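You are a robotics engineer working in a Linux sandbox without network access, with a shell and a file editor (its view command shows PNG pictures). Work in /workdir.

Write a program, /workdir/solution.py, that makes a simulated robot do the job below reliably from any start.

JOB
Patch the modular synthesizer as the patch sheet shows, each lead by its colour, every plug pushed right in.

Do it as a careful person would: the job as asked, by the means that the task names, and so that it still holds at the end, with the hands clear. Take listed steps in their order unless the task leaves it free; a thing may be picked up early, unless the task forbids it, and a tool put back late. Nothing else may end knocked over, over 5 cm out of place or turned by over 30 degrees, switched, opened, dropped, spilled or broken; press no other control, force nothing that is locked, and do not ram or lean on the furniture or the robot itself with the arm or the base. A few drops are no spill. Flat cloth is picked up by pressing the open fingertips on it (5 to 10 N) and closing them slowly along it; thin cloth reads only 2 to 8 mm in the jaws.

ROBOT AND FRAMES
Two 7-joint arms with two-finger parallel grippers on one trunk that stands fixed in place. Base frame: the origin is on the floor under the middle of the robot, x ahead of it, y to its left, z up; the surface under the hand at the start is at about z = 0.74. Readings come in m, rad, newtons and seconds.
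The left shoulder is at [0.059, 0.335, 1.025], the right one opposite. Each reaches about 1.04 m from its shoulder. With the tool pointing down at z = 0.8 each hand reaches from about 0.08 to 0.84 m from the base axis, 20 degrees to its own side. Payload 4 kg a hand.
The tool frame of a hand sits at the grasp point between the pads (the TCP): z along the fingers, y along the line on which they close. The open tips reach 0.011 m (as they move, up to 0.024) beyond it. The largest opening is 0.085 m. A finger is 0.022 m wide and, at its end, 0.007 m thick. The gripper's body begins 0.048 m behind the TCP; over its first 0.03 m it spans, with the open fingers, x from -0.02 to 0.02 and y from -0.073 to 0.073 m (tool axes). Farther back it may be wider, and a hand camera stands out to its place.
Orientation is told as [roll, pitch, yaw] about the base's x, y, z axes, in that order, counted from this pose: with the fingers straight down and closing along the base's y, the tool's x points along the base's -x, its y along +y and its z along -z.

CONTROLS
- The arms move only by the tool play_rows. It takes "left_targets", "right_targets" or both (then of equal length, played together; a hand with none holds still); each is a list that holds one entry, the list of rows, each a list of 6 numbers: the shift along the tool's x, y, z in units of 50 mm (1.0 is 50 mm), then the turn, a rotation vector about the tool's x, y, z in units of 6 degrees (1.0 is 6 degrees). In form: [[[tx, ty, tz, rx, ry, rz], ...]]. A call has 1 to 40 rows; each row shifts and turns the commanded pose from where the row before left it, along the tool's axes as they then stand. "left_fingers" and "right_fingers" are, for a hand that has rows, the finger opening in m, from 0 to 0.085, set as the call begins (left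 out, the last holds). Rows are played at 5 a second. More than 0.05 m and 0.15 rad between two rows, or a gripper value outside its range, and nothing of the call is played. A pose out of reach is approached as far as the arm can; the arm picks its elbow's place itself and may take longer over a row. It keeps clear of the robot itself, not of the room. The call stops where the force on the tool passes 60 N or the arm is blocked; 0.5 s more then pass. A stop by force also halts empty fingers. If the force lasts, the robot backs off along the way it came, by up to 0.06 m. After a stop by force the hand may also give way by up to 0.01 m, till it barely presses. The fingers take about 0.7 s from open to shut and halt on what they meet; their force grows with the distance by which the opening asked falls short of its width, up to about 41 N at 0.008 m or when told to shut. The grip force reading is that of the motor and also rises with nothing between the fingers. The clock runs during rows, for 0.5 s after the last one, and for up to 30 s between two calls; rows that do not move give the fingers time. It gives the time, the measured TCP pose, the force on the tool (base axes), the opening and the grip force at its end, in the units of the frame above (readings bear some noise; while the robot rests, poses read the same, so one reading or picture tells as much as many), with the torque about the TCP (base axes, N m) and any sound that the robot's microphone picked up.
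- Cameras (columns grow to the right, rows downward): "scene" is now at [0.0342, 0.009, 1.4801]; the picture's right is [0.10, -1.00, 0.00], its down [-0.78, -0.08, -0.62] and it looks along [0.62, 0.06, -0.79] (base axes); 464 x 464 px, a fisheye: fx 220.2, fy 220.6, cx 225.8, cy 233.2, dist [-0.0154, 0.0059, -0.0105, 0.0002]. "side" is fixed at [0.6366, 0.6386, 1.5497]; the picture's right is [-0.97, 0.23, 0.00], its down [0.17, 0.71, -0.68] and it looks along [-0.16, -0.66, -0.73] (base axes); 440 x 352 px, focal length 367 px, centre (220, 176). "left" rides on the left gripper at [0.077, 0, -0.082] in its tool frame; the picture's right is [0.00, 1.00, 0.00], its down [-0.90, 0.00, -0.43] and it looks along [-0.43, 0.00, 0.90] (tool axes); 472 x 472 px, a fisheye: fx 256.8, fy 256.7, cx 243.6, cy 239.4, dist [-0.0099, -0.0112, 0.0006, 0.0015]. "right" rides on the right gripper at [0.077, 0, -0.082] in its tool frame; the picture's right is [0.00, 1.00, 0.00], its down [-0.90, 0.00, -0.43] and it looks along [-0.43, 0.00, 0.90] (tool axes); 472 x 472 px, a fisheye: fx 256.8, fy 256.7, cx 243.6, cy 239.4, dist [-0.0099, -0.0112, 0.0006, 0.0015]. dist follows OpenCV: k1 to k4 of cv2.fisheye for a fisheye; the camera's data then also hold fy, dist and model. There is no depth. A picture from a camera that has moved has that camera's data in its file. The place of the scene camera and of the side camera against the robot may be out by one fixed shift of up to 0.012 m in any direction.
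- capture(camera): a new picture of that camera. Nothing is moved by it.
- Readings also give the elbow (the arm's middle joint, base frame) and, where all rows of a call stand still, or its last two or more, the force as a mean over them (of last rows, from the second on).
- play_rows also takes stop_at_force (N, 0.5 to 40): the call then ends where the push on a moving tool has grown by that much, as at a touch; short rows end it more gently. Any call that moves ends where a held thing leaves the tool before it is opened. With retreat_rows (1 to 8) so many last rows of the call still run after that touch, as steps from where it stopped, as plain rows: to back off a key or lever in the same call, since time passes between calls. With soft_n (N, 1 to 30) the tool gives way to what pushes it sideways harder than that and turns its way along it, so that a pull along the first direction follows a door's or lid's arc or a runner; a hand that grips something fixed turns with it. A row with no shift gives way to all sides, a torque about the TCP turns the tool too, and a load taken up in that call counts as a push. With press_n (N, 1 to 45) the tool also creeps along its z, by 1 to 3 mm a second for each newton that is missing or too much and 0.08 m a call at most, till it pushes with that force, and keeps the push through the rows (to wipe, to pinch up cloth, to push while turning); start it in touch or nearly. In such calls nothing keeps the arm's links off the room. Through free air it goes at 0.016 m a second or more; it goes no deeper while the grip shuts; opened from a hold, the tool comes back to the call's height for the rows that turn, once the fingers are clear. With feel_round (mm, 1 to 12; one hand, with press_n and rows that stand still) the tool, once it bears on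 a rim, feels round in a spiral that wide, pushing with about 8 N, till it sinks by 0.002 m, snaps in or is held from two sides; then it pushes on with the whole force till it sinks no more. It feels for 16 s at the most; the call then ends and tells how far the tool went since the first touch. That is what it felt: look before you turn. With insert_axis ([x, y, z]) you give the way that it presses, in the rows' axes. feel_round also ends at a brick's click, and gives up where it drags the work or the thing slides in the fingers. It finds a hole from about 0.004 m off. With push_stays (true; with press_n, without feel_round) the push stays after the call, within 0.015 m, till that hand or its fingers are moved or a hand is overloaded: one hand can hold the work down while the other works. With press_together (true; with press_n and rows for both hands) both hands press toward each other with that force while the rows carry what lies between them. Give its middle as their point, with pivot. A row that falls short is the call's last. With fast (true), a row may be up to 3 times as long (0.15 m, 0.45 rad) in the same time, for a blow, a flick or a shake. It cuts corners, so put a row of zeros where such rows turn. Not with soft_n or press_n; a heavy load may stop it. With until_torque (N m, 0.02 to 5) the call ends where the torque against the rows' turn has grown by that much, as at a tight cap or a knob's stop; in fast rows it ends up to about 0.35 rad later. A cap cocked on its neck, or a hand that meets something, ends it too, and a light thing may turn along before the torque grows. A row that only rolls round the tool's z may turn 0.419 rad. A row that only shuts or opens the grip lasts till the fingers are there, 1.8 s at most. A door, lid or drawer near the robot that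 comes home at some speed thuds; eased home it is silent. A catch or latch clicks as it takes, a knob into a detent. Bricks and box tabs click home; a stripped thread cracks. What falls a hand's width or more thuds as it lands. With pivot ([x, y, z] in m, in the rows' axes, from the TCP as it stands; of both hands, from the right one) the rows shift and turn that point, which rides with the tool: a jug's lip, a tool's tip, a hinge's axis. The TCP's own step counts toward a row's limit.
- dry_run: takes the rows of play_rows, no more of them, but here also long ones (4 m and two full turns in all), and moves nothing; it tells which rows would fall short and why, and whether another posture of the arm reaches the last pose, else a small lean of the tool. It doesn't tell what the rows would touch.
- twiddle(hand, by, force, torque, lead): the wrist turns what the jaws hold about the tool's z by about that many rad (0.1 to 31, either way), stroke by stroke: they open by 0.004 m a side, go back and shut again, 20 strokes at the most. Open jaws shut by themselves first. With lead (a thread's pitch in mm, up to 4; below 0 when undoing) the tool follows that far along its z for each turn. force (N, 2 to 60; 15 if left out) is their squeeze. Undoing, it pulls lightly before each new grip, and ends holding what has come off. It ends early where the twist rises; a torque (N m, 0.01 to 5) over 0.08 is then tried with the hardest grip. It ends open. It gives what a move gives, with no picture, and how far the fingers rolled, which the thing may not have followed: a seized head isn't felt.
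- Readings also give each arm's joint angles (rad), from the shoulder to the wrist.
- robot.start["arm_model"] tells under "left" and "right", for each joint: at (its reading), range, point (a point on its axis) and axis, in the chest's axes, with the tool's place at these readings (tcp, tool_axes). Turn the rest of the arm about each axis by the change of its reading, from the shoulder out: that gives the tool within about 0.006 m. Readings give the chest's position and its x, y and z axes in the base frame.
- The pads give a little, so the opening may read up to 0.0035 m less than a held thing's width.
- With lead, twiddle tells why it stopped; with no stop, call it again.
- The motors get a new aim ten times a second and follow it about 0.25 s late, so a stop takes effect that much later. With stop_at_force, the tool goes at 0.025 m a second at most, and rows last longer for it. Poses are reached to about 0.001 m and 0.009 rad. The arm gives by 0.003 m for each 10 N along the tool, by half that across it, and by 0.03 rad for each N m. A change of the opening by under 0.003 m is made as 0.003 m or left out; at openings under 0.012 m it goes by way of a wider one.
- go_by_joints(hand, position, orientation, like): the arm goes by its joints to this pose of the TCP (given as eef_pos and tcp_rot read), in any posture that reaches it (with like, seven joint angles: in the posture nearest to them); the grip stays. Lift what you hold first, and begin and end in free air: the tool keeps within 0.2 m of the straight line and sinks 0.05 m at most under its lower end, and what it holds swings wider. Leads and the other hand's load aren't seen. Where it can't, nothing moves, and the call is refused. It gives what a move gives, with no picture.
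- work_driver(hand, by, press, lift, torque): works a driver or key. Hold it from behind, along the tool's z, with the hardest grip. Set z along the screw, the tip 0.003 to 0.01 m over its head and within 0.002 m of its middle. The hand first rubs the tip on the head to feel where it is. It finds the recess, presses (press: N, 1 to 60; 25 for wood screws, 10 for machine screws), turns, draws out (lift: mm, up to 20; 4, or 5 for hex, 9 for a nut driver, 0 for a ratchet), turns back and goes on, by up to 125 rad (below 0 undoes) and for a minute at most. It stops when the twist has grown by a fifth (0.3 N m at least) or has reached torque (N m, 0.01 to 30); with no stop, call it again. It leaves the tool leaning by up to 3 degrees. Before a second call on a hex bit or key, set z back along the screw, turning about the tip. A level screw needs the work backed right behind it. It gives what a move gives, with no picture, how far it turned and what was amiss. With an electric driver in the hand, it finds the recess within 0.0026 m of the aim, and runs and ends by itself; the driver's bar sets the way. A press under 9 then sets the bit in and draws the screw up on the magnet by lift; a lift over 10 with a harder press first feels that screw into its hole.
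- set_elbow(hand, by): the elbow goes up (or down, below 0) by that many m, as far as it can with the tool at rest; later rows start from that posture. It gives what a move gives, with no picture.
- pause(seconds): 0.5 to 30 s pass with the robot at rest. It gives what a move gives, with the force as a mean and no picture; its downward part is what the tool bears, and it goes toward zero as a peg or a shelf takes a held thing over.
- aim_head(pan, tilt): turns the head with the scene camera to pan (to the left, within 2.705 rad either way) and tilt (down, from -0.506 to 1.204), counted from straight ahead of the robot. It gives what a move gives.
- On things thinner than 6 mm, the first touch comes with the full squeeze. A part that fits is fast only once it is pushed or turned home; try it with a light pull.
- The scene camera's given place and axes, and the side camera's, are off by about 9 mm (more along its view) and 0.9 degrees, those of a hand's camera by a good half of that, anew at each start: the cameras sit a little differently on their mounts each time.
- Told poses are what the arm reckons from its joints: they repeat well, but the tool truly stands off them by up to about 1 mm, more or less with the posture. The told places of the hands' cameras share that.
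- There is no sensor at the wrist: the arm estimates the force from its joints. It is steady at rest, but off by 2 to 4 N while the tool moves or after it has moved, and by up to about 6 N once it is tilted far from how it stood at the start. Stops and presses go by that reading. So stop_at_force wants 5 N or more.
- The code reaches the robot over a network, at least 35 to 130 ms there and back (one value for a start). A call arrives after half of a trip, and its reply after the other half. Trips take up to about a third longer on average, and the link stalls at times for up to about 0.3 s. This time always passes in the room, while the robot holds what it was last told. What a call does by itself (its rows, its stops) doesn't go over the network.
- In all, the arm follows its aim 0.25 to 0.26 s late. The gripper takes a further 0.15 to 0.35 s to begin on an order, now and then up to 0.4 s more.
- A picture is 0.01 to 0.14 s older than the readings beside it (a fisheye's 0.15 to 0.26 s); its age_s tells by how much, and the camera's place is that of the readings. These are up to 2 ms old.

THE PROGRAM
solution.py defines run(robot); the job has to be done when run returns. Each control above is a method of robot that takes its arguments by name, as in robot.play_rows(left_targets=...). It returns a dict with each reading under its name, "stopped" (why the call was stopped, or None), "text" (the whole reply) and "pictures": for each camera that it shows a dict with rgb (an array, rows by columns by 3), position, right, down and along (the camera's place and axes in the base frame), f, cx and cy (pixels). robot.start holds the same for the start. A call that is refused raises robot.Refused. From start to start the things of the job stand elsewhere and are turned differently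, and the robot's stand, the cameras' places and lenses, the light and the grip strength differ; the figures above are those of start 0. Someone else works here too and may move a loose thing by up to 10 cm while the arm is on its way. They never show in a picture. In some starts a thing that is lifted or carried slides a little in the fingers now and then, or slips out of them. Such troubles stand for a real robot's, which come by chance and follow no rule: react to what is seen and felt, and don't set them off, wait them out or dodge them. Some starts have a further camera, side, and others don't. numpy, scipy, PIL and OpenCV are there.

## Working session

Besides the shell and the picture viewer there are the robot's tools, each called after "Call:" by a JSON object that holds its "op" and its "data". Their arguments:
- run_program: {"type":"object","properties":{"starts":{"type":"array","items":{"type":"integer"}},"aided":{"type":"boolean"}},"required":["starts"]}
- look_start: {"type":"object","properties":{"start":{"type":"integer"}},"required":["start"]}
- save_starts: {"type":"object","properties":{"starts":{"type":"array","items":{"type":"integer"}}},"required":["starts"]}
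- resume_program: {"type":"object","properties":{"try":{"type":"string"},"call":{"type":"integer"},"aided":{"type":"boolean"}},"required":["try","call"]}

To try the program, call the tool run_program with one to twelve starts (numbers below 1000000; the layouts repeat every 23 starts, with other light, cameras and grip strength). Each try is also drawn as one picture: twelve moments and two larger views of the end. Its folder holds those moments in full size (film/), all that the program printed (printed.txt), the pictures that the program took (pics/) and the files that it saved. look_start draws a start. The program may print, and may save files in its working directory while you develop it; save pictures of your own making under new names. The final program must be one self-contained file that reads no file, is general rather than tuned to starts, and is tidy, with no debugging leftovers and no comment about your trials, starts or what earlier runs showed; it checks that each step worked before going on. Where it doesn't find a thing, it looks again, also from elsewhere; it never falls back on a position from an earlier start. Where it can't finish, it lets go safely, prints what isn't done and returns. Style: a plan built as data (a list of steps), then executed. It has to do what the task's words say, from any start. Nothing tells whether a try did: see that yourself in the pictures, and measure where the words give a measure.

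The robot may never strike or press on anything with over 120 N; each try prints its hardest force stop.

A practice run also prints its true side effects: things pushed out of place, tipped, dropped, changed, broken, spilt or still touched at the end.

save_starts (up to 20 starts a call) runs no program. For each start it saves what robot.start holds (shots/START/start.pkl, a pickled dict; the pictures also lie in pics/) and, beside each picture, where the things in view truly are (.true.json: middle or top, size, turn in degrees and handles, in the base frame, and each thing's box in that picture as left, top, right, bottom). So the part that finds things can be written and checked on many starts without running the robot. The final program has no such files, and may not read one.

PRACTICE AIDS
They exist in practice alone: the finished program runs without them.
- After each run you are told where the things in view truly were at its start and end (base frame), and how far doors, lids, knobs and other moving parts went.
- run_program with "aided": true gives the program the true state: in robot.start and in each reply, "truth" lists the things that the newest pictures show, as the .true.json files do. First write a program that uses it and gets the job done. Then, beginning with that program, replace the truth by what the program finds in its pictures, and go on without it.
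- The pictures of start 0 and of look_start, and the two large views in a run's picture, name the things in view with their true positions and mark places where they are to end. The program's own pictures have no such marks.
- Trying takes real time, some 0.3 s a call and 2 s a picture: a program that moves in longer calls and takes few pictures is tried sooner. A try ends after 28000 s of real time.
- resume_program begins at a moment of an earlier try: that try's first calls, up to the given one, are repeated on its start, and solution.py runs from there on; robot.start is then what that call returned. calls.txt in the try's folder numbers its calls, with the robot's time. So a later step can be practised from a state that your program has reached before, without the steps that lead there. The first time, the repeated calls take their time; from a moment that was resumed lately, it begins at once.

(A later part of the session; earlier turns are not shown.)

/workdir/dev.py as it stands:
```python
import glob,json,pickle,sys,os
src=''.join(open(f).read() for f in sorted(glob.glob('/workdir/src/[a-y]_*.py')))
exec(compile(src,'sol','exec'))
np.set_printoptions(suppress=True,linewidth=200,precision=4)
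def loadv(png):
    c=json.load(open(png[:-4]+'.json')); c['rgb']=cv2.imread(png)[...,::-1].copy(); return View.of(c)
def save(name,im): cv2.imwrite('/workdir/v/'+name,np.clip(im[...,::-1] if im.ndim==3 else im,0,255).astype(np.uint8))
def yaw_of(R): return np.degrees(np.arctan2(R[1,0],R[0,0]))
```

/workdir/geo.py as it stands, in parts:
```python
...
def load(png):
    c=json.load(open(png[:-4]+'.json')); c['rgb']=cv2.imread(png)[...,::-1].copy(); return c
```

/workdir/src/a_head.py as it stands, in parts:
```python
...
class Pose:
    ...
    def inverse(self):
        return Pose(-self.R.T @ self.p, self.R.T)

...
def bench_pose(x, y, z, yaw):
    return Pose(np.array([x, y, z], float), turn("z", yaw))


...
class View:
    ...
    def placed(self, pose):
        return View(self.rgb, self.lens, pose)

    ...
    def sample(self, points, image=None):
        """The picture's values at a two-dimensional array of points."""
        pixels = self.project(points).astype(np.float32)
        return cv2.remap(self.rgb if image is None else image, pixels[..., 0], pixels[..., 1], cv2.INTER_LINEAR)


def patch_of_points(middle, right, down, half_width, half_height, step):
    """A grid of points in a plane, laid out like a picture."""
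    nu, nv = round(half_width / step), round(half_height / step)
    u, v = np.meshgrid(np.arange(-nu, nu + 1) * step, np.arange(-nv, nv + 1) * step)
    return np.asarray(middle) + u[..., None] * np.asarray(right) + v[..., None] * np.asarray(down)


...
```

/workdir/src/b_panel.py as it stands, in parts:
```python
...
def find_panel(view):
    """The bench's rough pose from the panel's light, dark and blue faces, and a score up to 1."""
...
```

View /workdir/start0/pics/000_scene.png

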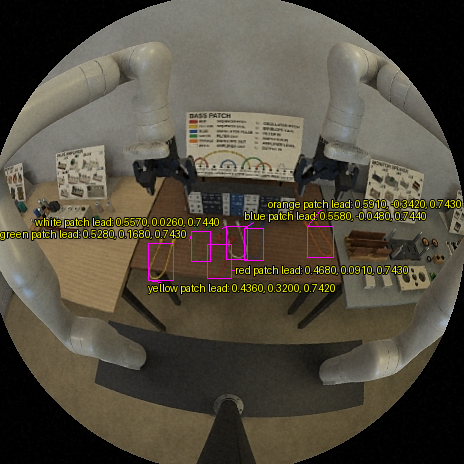

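View /workdir/runs/003_start0/pics/019_left.png

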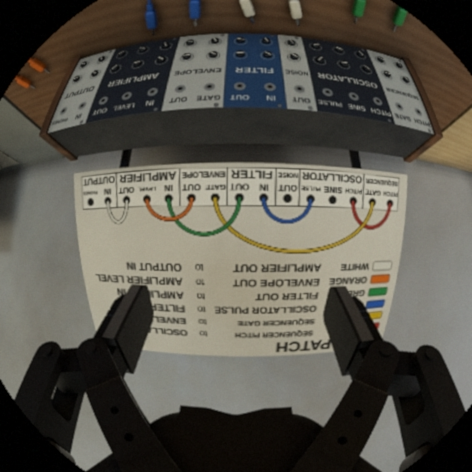

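```bash
cd /workdir && cat mont.py up.py geo.py; for r in runs/*; do echo $r; ls $r/pics | tr '\n' ' ' | sed 's/[0-9]*_[a-z]*.json//g'; echo; done; ls shots/5 shots/5/pics; cat shots/5/pics/000_left.true.json | head -c 3000
```

```text
import sys
from PIL import Image, ImageDraw
# mont.py out scale cols files...
out,s,cols=sys.argv[1],float(sys.argv[2]),int(sys.argv[3]); fs=sys.argv[4:]
ims=[Image.open(f).convert('RGB') for f in fs]
W=int(max(i.width for i in ims)*s);H=int(max(i.height for i in ims)*s)
M=Image.new('RGB',(W*cols,H*((len(ims)+cols-1)//cols)))
for k,(i,f) in enumerate(zip(ims,fs)):
    i=i.resize((int(i.width*s),int(i.height*s)),Image.BICUBIC); ImageDraw.Draw(i).text((3,3),f.split('/')[-1],fill=(255,255,0)); M.paste(i,(k%cols*W,k//cols*H))
M.save(out)
import sys
from PIL import Image
# up.py in out scale [l t r b]
im=Image.open(sys.argv[1]).convert('RGB'); s=float(sys.argv[3])
if len(sys.argv)>4: im=im.crop(tuple(map(int,sys.argv[4:8])))
im.resize((int(im.width*s),int(im.height*s)),Image.BICUBIC).save(sys.argv[2])
import numpy as np, cv2, json, pickle
def cam_R(c): 
    R=np.array([c['right'],c['down'],c['along']],float)
    u,_,v=np.linalg.svd(R); return u@v
def project(c,P):
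    P=np.asarray(P,float); q=(P-np.asarray(c['position']))@cam_R(c).T
    if c.get('model')=='fisheye':
        r=np.hypot(q[...,0],q[...,1])+1e-12; t=np.arctan2(r,q[...,2]); k=c['dist']; t2=t*t
        s=t*(1+t2*(k[0]+t2*(k[1]+t2*(k[2]+t2*k[3]))))/r
    else: s=1/q[...,2]
    return np.stack([c['f']*q[...,0]*s+c['cx'],c.get('fy',c['f'])*q[...,1]*s+c['cy']],-1)
def rays(c,uv):
    uv=np.asarray(uv,float); x=(uv[...,0]-c['cx'])/c['f']; y=(uv[...,1]-c['cy'])/c.get('fy',c['f'])
    if c.get('model')=='fisheye':
        rd=np.hypot(x,y)+1e-12; t=rd.copy(); k=c['dist']
        for _ in range(8):
            t2=t*t; t=rd/(1+t2*(k[0]+t2*(k[1]+t2*(k[2]+t2*k[3]))))
        d=np.stack([x/rd*np.sin(t),y/rd*np.sin(t),np.cos(t)],-1)
    else:
        d=np.stack([x,y,np.ones_like(x)],-1); d/=np.linalg.norm(d,axis=-1,keepdims=True)
    return d@cam_R(c)
def tri(obs):
    A=np.zeros((3,3));b=np.zeros(3)
    for c,uv in obs:
        d=rays(c,uv);M=np.eye(3)-np.outer(d,d);A+=M;b+=M@np.asarray(c['position'])
    return np.linalg.solve(A,b)
def load(png):
    c=json.load(open(png[:-4]+'.json')); c['rgb']=cv2.imread(png)[...,::-1].copy(); return c
runs/003_start0
 000_left.png  000_right.png  000_scene.png  000_side.png  004_left.png  006_left.png  007_side.png  008_scene.png  010_left.png  011_side.png  013_left.png  016_left.png  017_side.png  019_left.png  020_side.png 
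runs/004_start0
 000_left.png  000_right.png  000_scene.png  000_side.png  004_right.png  006_right.png  011_left.png  014_left.png  016_left.png  019_left.png  021_left.png  024_left.png  027_left.png  029_left.png  031_left.png 
runs/005_start0
 000_left.png  000_right.png  000_scene.png  000_side.png  004_left.png  006_left.png  008_left.png  012_left.png  013_side.png  015_left.png  029_left.png  033_left.png  035_left.png  036_side.png  038_left.png  041_left.png  043_left.png  047_left.png  048_side.png  050_left.png  064_left.png  067_left.png  070_left.png  071_side.png 
runs/006_start0
 000_left.png  000_right.png  000_scene.png  000_side.png 
runs/007_start0
 000_left.png  000_right.png  000_scene.png  000_side.png  006_left.png  009_right.png  014_right.png  015_side.png  017_right.png  018_side.png  021_right.png  022_side.png  024_right.png  027_right.png  028_side.png  030_right.png  036_left.png  037_right.png  038_side.png  042_left.png  044_right.png  050_right.png  056_left.png  057_right.png  058_side.png  061_left.png  064_right.png  069_right.png  070_left.png  071_side.png  072_side.png 
runs/008_start0
 000_left.png  000_right.png  000_scene.png  000_side.png  006_left.png  008_right.png  014_right.png  016_right.png  018_right.png  021_right.png  023_right.png  026_right.png  028_right.png  031_right.png  033_right.png  036_right.png  039_right.png  042_right.png  044_right.png 
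runs/009_start0
 000_left.png  000_right.png  000_scene.png  000_side.png  006_left.png  008_right.png  063_right.png  088_right.png  111_right.png 
shots/5:
pics
start.pkl

shots/5/pics:
000_left.json
000_left.png
000_left.true.json
000_right.json
000_right.png
000_right.true.json
000_scene.json
000_scene.png
000_scene.true.json
000_side.json
000_side.png
000_side.true.json
{"time_s": 0.0, "things": [{"name": "yellow patch lead", "centre": [0.465, 0.355, 0.743], "corners": [[0.398, 0.358, 0.742], [0.406, 0.323, 0.742], [0.553, 0.351, 0.746], [0.539, 0.403, 0.746]], "top_z": 0.746, "box": [267, 125, 316, 218]}, {"name": "yellow patch plug", "centre": [0.562, 0.41, 0.746], "size": [0.012, 0.012, 0.052], "yaw": -75.0, "tilt": 90, "foot_top_z": [0.74, 0.752], "box": [312, 210, 321, 236]}, {"name": "yellow patch plug", "centre": [0.576, 0.358, 0.746], "size": [0.012, 0.012, 0.052], "yaw": -75.0, "tilt": 90, "foot_top_z": [0.74, 0.752], "box": [284, 217, 292, 242]}, {"name": "green patch lead", "centre": [0.409, 0.237, 0.743], "corners": [[0.349, 0.258, 0.742], [0.349, 0.215, 0.742], [0.493, 0.211, 0.746], [0.493, 0.265, 0.746]], "top_z": 0.746, "box": [196, 93, 242, 184]}, {"name": "green patch plug", "centre": [0.517, 0.265, 0.746], "size": [0.012, 0.012, 0.052], "yaw": -90.0, "tilt": 90, "foot_top_z": [0.74, 0.752], "box": [234, 183, 241, 212]}, {"name": "green patch plug", "centre": [0.517, 0.211, 0.746], "size": [0.012, 0.012, 0.052], "yaw": -90.0, "tilt": 90, "foot_top_z": [0.74, 0.752], "box": [202, 184, 210, 212]}, {"name": "red patch lead", "centre": [0.458, 0.099, 0.743], "corners": [[0.389, 0.107, 0.742], [0.4, 0.069, 0.742], [0.545, 0.082, 0.746], [0.538, 0.135, 0.746]], "top_z": 0.746, "box": [118, 122, 172, 214]}, {"name": "red patch plug", "centre": [0.561, 0.138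, 0.746], "size": [0.012, 0.012, 0.052], "yaw": -82.0, "tilt": 90, "foot_top_z": [0.74, 0.752], "box": [163, 209, 173, 234]}, {"name": "red patch plug", "centre": [0.569, 0.085, 0.746], "size": [0.012, 0.012, 0.052], "yaw": -82.0, "tilt": 90, "foot_top_z": [0.74, 0.752], "box": [138, 212, 148, 238]}, {"name": "white patch lead", "centre": [0.453, 0.019, 0.743], "corners": [[0.39, 0.003, 0.742], [0.533, -0.016, 0.746], [0.539, 0.038, 0.746], [0.396, 0.045, 0.742]], "top_z": 0.746, "box": [84, 126, 128, 212]}, {"name": "white patch plug", "centre": [0.563, 0.035, 0.746], "size": [0.012, 0.012, 0.052], "yaw": -97.0, "tilt": 90, "foot_top_z": [0.74, 0.752], "box": [116, 210, 123, 235]}, {"name": "white patch plug", "centre": [0.557, -0.019, 0.746], "size": [0.012, 0.012, 0.052], "yaw": -97.0, "tilt": 90, "foot_top_z": [0.74, 0.752], "box": [93, 208, 101, 232]}, {"name": "blue patch lead", "centre": [0.407, -0.064, 0.743], "corners": [[0.338, -0.068, 0.742], [0.482, -0.11, 0.746], [0.495, -0.058, 0.746], [0.351, -0.03, 0.742]], "top_z": 0.746, "box": [51, 107, 92, 195]}, {"name": "blue patch plug", "centre": [0.518, -0.064, 0.746], "size": [0.012, 0.012, 0.052], "yaw": -104.0, "tilt": 90, "foot_top_z": [0.74, 0.752], "box": [72, 190, 81, 215]}, {"name": "blue patch plug", "centre": [0.505, -0.116, 0.746], "size": [0.012, 0.012, 0.052], "yaw": -104.0, "tilt": 90, "foot_top_z": [0.74, 0.752], "box": [53, 186, 62, 211]}, {"name": "orange patch lead", "centre": [0.432, -0.239, 0.743], "corners": [[0.365, -0.23, 0.742], [0.369, -0.266, 0.742], [0.519, -0.252,
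```

```bash
cd /workdir && python mont.py v/m.png 1 4 shots/{1,2,3,5,7,8,9,10}/pics/*_left.png 2>&1 | tail -3
```

```text
(no output)
```

View /workdir/v/m.png

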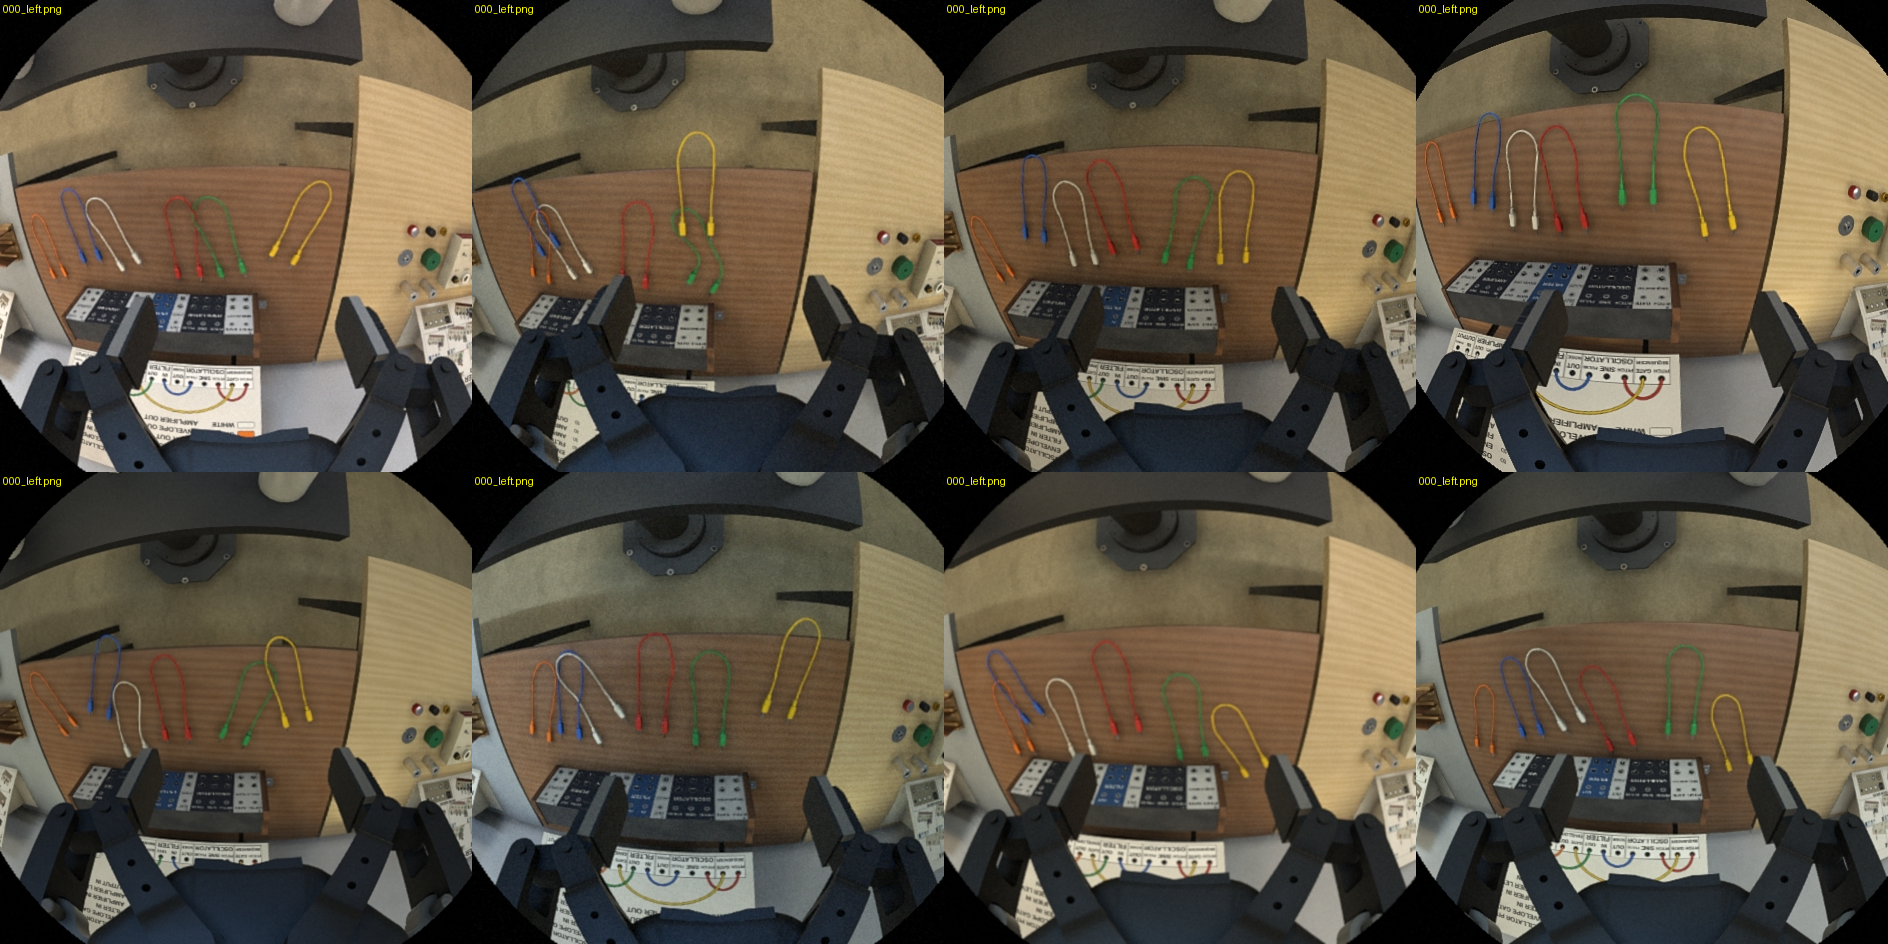

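```bash
cd /workdir && python mont.py v/m2.png 1 4 runs/007_start0/pics/{006_left,014_right,030_right,036_left,042_left,056_left,058_side,061_left,064_right,069_right,070_left,072_side}.png; cat runs/007_start0/printed.txt | cut -c1-220 | head -70
```

```text
move left [0.566  0.0978 0.7663] err [-1.3  0.5 -0.6] [-0.1  0.3  0. ] F [-2.4, 0.2, 1.5] w 0.0244 0.7 None t 21.4 {}
move left [0.5662 0.0981 0.7667] err [-1.1  0.8 -0.2] [-0.1  0.2  0. ] F [-2.2, 0.9, -0.6] w 0.0121 40.7 None t 23.4 {}
red [{'centre': [0.612, 0.12, 0.878], 'yaw': -90.0, 'tilt': 90, 'foot_top_z': [0.872, 0.884]}, {'centre': [0.57, 0.04, 0.748], 'yaw': -120.0, 'tilt': 90, 'foot_top_z': [0.74, 0.757]}]
red [{'centre': [0.613, 0.12, 0.978], 'yaw': -90.0, 'tilt': 90, 'foot_top_z': [0.972, 0.984]}, {'centre': [0.574, 0.036, 0.752], 'yaw': -174.0, 'tilt': 64, 'foot_top_z': [0.734, 0.77]}]
red [{'centre': [0.614, 0.12, 1.058], 'yaw': -90.0, 'tilt': 90, 'foot_top_z': [1.052, 1.064]}, {'centre': [0.579, 0.037, 0.761], 'yaw': 142.0, 'tilt': 37, 'foot_top_z': [0.736, 0.786]}]
red [{'centre': [0.651, 0.21, 0.849], 'yaw': -90.0, 'tilt': 90, 'foot_top_z': [0.843, 0.855]}, {'centre': [0.579, 0.073, 0.76], 'yaw': 124.0, 'tilt': 43, 'foot_top_z': [0.735, 0.784]}]
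move left [0.6595 0.2304 0.8698] err [-0.6  0.4 -0.1] [0.  0.1 0.1] F [-2.6, -1.2, -1.5] w 0.0121 40.7 None t 41.3 {}
move left [0.6768 0.23   0.869 ] err [-7.3  0.  -0.9] [-0.2  1.   0.2] F [-17.4, 0.5, 2.2] w 0.0121 40.9 None t 44.1 {'heard': 'snap'}
red [{'centre': [0.69, 0.23, 0.848], 'yaw': -90.0, 'tilt': 90, 'foot_top_z': [0.842, 0.854]}, {'centre': [0.579, 0.073, 0.76], 'yaw': 124.0, 'tilt': 43, 'foot_top_z': [0.735, 0.784]}]
move left [0.6034 0.0738 0.8034] err [14.5 -5.9 36.5] [-5.4 11.6 -3. ] F [-1.7, -1.1, 1.5] w 0.0235 0.0 stopped in row 4 (left hand): the force on the tool passed its limit at 66 N (the readings are from after the stop);
move left [0.6053 0.0783 0.8076] err [1.9 4.5 4.2] [ 0.6 -2.6  0. ] F [-2.7, 0.6, 0.7] w 0.0 32.9 None t 58.3 {'stops so far': '1, the hardest at 66 N'}
move left [0.6667 0.1771 0.8679] err [ 6.6  5.6 -2. ] [1.8 2.8 0.1] F [-1.8, 0.0, -2.8] w 0.0 33.1 None t 64.4 {'stops so far': '1, the hardest at 66 N'}
move left [0.6829 0.1774 0.8676] err [-1.2  5.9 -2.3] [1.5 3.7 0.2] F [-18.2, 2.9, 5.7] w 0.0 33.0 None t 67.2 {'stops so far': '1, the hardest at 66 N'}
red [{'centre': [0.69, 0.23, 0.848], 'yaw': -90.0, 'tilt': 90, 'foot_top_z': [0.842, 0.854]}, {'centre': [0.579, 0.073, 0.76], 'yaw': 124.0, 'tilt': 43, 'foot_top_z': [0.735, 0.784]}]
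move left [0.6269 0.1547 0.7671] err [0.7 2.9 0.2] [1.4 3.1 0.2] F [-1.9, -0.3, 0.0] w 0.024 0.1 None t 76.6 {'stops so far': '1, the hardest at 66 N'}
move left [0.6269 0.155  0.767 ] err [0.7 3.2 0.1] [1.4 3.1 0.2] F [-1.4, 0.6, -0.2] w 0.0121 40.1 None t 78.8 {'stops so far': '1, the hardest at 66 N'}
move left [0.57   0.1102 0.9545] err [10.  10.2  4.5] [ 1.4  2.9 -0. ] F [-2.1, 1.4, -3.3] w 0.0121 40.8 None t 82.7 {'stops so far': '1, the hardest at 66 N'}
green [{'centre': [0.635, 0.213, 0.75], 'yaw': -76.0, 'tilt': 83, 'foot_top_z': [0.738, 0.762]}, {'centre': [0.581, 0.11, 0.934], 'yaw': -90.0, 'tilt': 91, 'foot_top_z': [0.927, 0.94]}]
red [{'centre': [0.69, 0.23, 0.848], 'yaw': -90.0, 'tilt': 90, 'foot_top_z': [0.842, 0.854]}, {'centre': [0.579, 0.073, 0.76], 'yaw': 124.0, 'tilt': 43, 'foot_top_z': [0.735, 0.784]}]
```

View /workdir/v/m2.png

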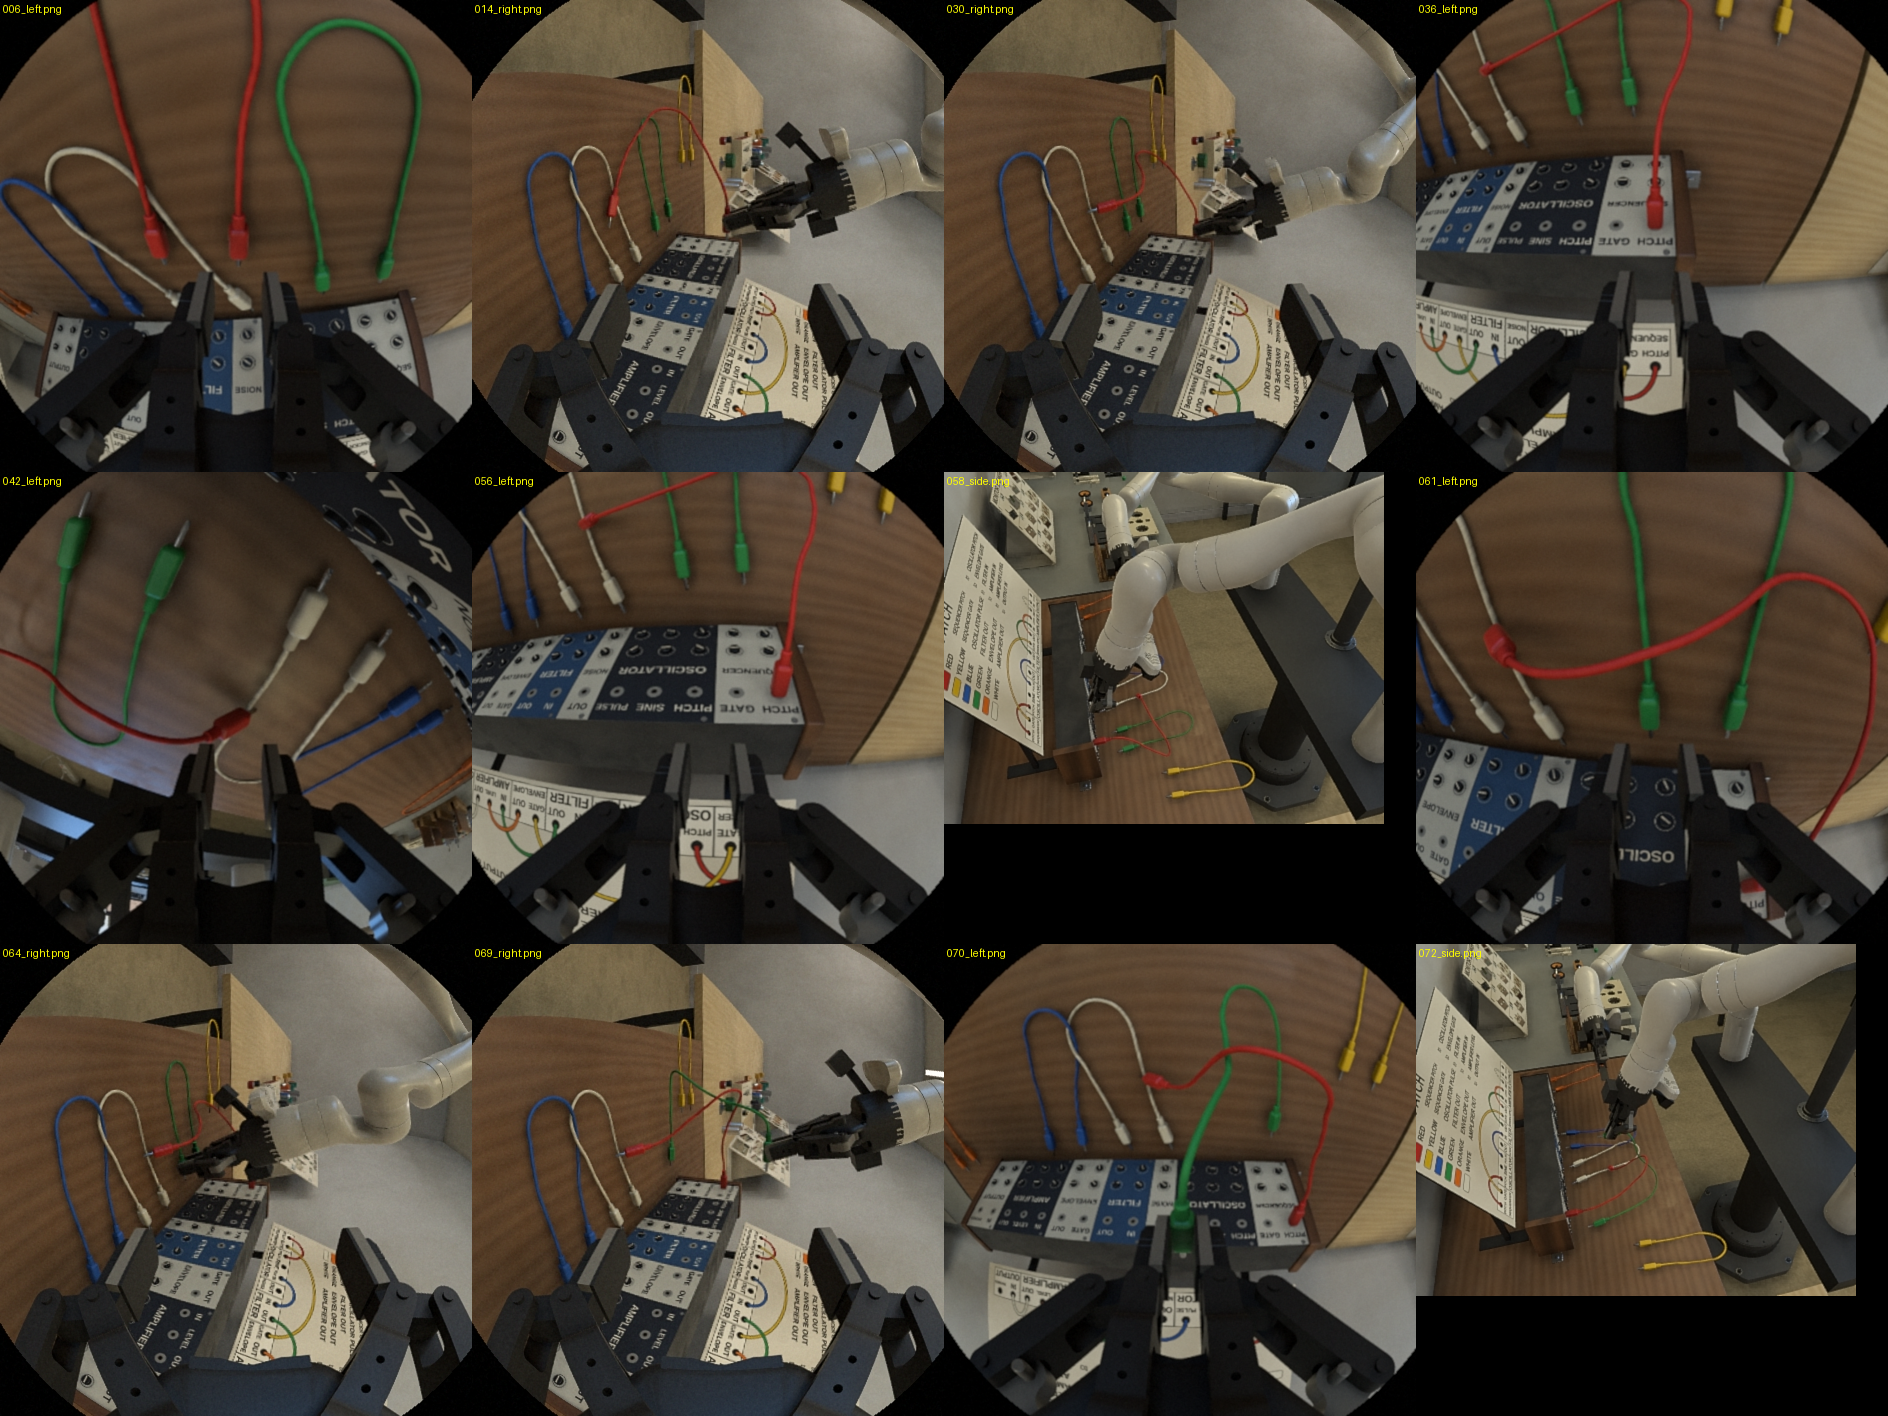

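```bash
cd /workdir && cat > t5.py <<'E'
from dev import *
B=bench_pose(0.701,0.02,0.74,0)
out=[]
for f in ['runs/003_start0/pics/019_left.png','runs/003_start0/pics/000_scene.png']:
    v=loadv(f); v=v.placed(B.inverse()@v.pose)
    up=np.array([0.105,0,0.27]); up/=np.linalg.norm(up)
    P=patch_of_points(np.array([0.09,0,0.15])+0.1*up,(0,-1,0),-up,0.28,0.14,0.0005)
    out.append(v.sample(P))
save('a.png',np.vstack(out))
E
python t5.py; python up.py runs/007_start0/pics/042_left.png v/b1.png 4 30 0 360 300; python up.py runs/007_start0/pics/070_left.png v/b2.png 8 180 200 300 350; python mont.py v/b.png 1 2 v/b1.png v/b2.png
```

```text
(no output)
```

View /workdir/v/a.png

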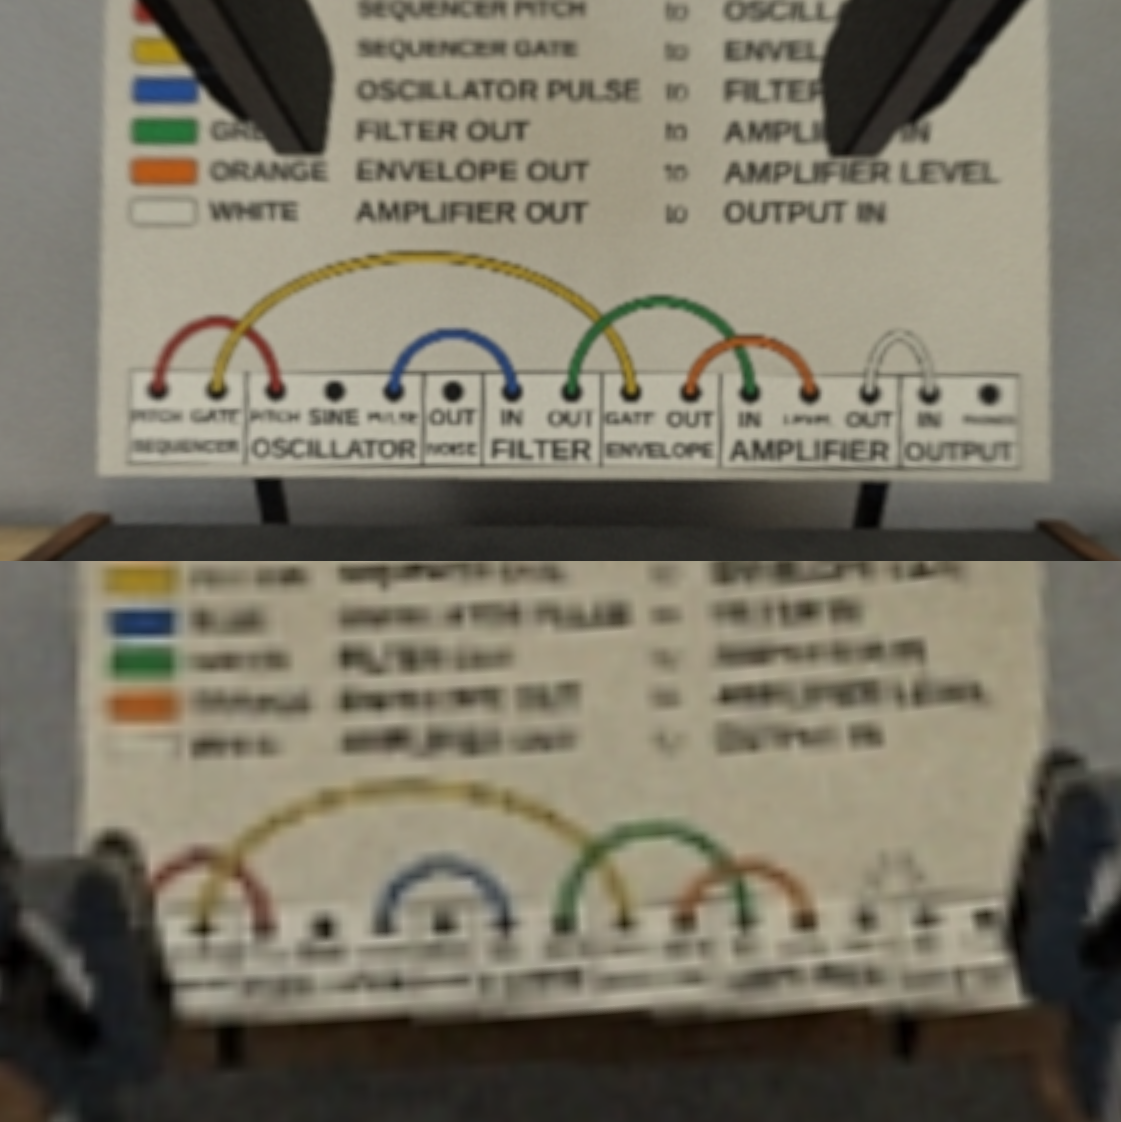

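View /workdir/v/b.png

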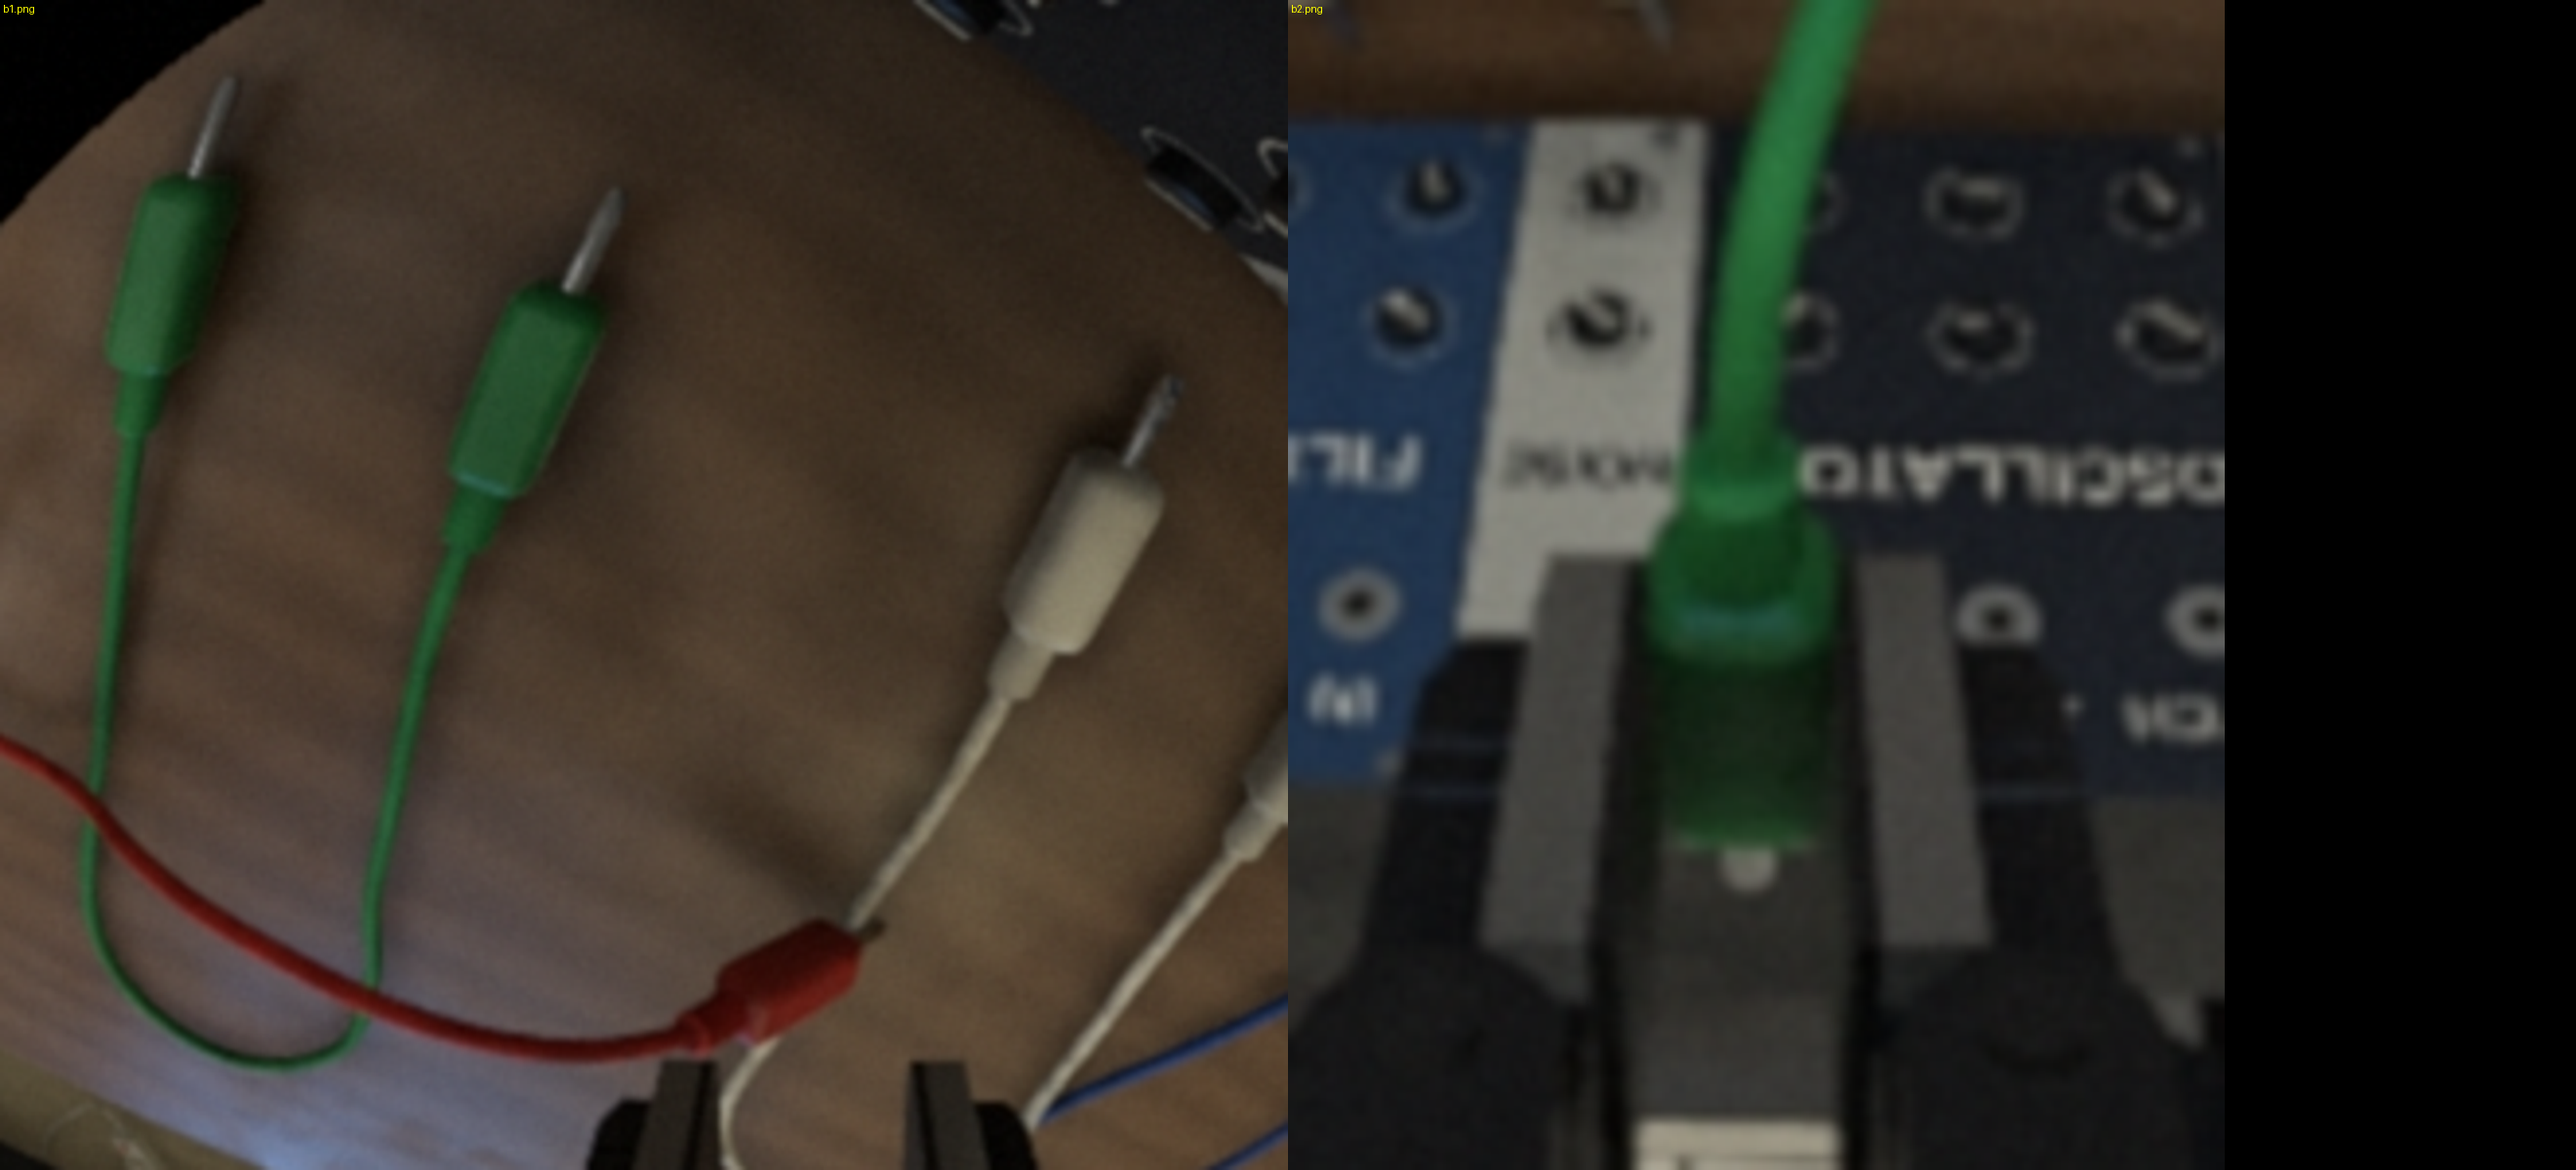

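```bash
cd /workdir && cat > t6.py <<'E'
from dev import *
import collections
def lc(c): c=np.asarray(c,float)+4; return np.array([np.log(c[0]/c[1]),np.log(c[2]/c[1]),np.log(c.max())])
S=collections.defaultdict(list)
for i in range(23):
  for cam in ['left','right']:
    v=loadv(f'shots/{i}/pics/000_{cam}.png'); B,s=find_panel(v)
    if s<0.7: continue
    T=json.load(open(f'shots/{i}/pics/000_{cam}.true.json'))['things']
    vb=v.placed(B.inverse()@v.pose)
    tab=np.median(vb.sample(patch_of_points((-0.15,0,0),(0,1,0),(1,0,0),0.25,0.1,0.005)).reshape(-1,3),0)
    row=f'{i} {cam} tab {tab.round()} {lc(tab).round(2)}'
    S['table'].append(lc(tab))
    for t in T:
        if t['name'].endswith('plug'):
            c=t['name'].split()[0]; l,tp,r,b=t['box']
            im=v.rgb[max(tp-4,0):b+4,max(l-4,0):r+4]
            if im.size==0: continue
            g=cv2.blur(im,(3,3)).reshape(-1,3); d=np.linalg.norm(g-tab,axis=1); col=g[np.argsort(-d)[:8]].mean(0)
            S[c].append(lc(col)-lc(tab))
    print(row)
for k,a in S.items(): a=np.array(a); print(k,len(a),np.median(a,0),np.percentile(a,10,0),np.percentile(a,90,0))
E
python t6.py
```

```text
0 left tab [77. 57. 38.] [ 0.29 -0.37  4.4 ]
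0 right tab [88. 63. 41.] [ 0.31 -0.4   4.52]
1 left tab [121.  89.  65.] [ 0.29 -0.3   4.83]
1 right tab [111.  78.  52.] [ 0.33 -0.39  4.74]
3 left tab [99. 72. 47.] [ 0.31 -0.4   4.64]
3 right tab [121.  92.  63.] [ 0.26 -0.36  4.83]Traceback (most recent call last):
  File "/workdir/t6.py", line 16, in <module>
    c=t['name'].split()[0]; l,tp,r,b=t['box']
                                     ~^^^^^^^
KeyError: 'box'
```

```bash
cd /workdir && sed -i "s/if t\['name'\].endswith('plug'):/if t['name'].endswith('plug') and 'box' in t:/" t6.py && python t6.py
```

```text
0 left tab [77. 57. 38.] [ 0.29 -0.37  4.4 ]
0 right tab [88. 63. 41.] [ 0.31 -0.4   4.52]
1 left tab [121.  89.  65.] [ 0.29 -0.3   4.83]
1 right tab [111.  78.  52.] [ 0.33 -0.39  4.74]
3 left tab [99. 72. 47.] [ 0.31 -0.4   4.64]
3 right tab [121.  92.  63.] [ 0.26 -0.36  4.83]
4 right tab [76. 55. 36.] [ 0.29 -0.41  4.38]
5 left tab [110.  82.  57.] [ 0.29 -0.34  4.74]
5 right tab [100.  75.  50.] [ 0.28 -0.38  4.65]
6 left tab [118.  92.  64.] [ 0.24 -0.34  4.8 ]
6 right tab [95. 72. 47.] [ 0.26 -0.4   4.59]
8 left tab [94. 76. 57.] [ 0.2  -0.27  4.58]
8 right tab [103.  74.  50.] [ 0.32 -0.35  4.67]
9 left tab [115.  84.  58.] [ 0.3  -0.36  4.78]
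9 right tab [106.  81.  57.] [ 0.25 -0.34  4.7 ]
10 left tab [100.  78.  57.] [ 0.24 -0.29  4.65]
11 left tab [98. 71. 48.] [ 0.31 -0.36  4.63]
11 right tab [82. 63. 45.] [ 0.25 -0.32  4.45]
14 left tab [90. 64. 42.] [ 0.33 -0.4   4.55]
15 left tab [122.  90.  64.] [ 0.3  -0.32  4.84]
15 right tab [118.  86.  61.] [ 0.3  -0.33  4.81]
16 right tab [91. 70. 47.] [ 0.25 -0.37  4.55]
17 left tab [111.  83.  59.] [ 0.28 -0.32  4.74]
17 right tab [108.  83.  59.] [ 0.25 -0.32  4.72]
18 left tab [97. 77. 57.] [ 0.22 -0.28  4.62]
18 right tab [91. 68. 46.] [ 0.28 -0.35  4.55]
19 left tab [89. 68. 51.] [ 0.25 -0.28  4.53]
20 left tab [93. 70. 49.] [ 0.28 -0.33  4.58]
20 right tab [96. 70. 48.] [ 0.3  -0.34  4.6 ]
21 left tab [98. 79. 57.] [ 0.21 -0.31  4.62]
22 left tab [97. 73. 51.] [ 0.27 -0.33  4.61]
22 right tab [93. 71. 50.] [ 0.26 -0.32  4.57]
table 32 [ 0.2791 -0.3422  4.6256] [ 0.2383 -0.3984  4.523 ] [ 0.314  -0.2942  4.8061]
yellow 62 [-0.0836 -0.8961  0.5906] [-0.0999 -1.1376  0.4514] [-0.0663 -0.6627  0.719 ]
green 62 [-1.0454 -0.2998  0.0894] [-1.1848 -0.3725 -0.6498] [-0.6807 -0.2156  0.2425]
red 64 [0.8415 0.1394 0.389 ] [ 0.1617  0.0251 -0.1988] [0.9053 0.1848 0.4503]
white 64 [-0.2511  0.2163  0.5976] [-0.2633  0.1902  0.5054] [-0.2359  0.244   0.669 ]
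blue 64 [-0.7059  0.8442  0.283 ] [-0.8158  0.781   0.0813] [-0.6286  0.8912  0.412 ]
```

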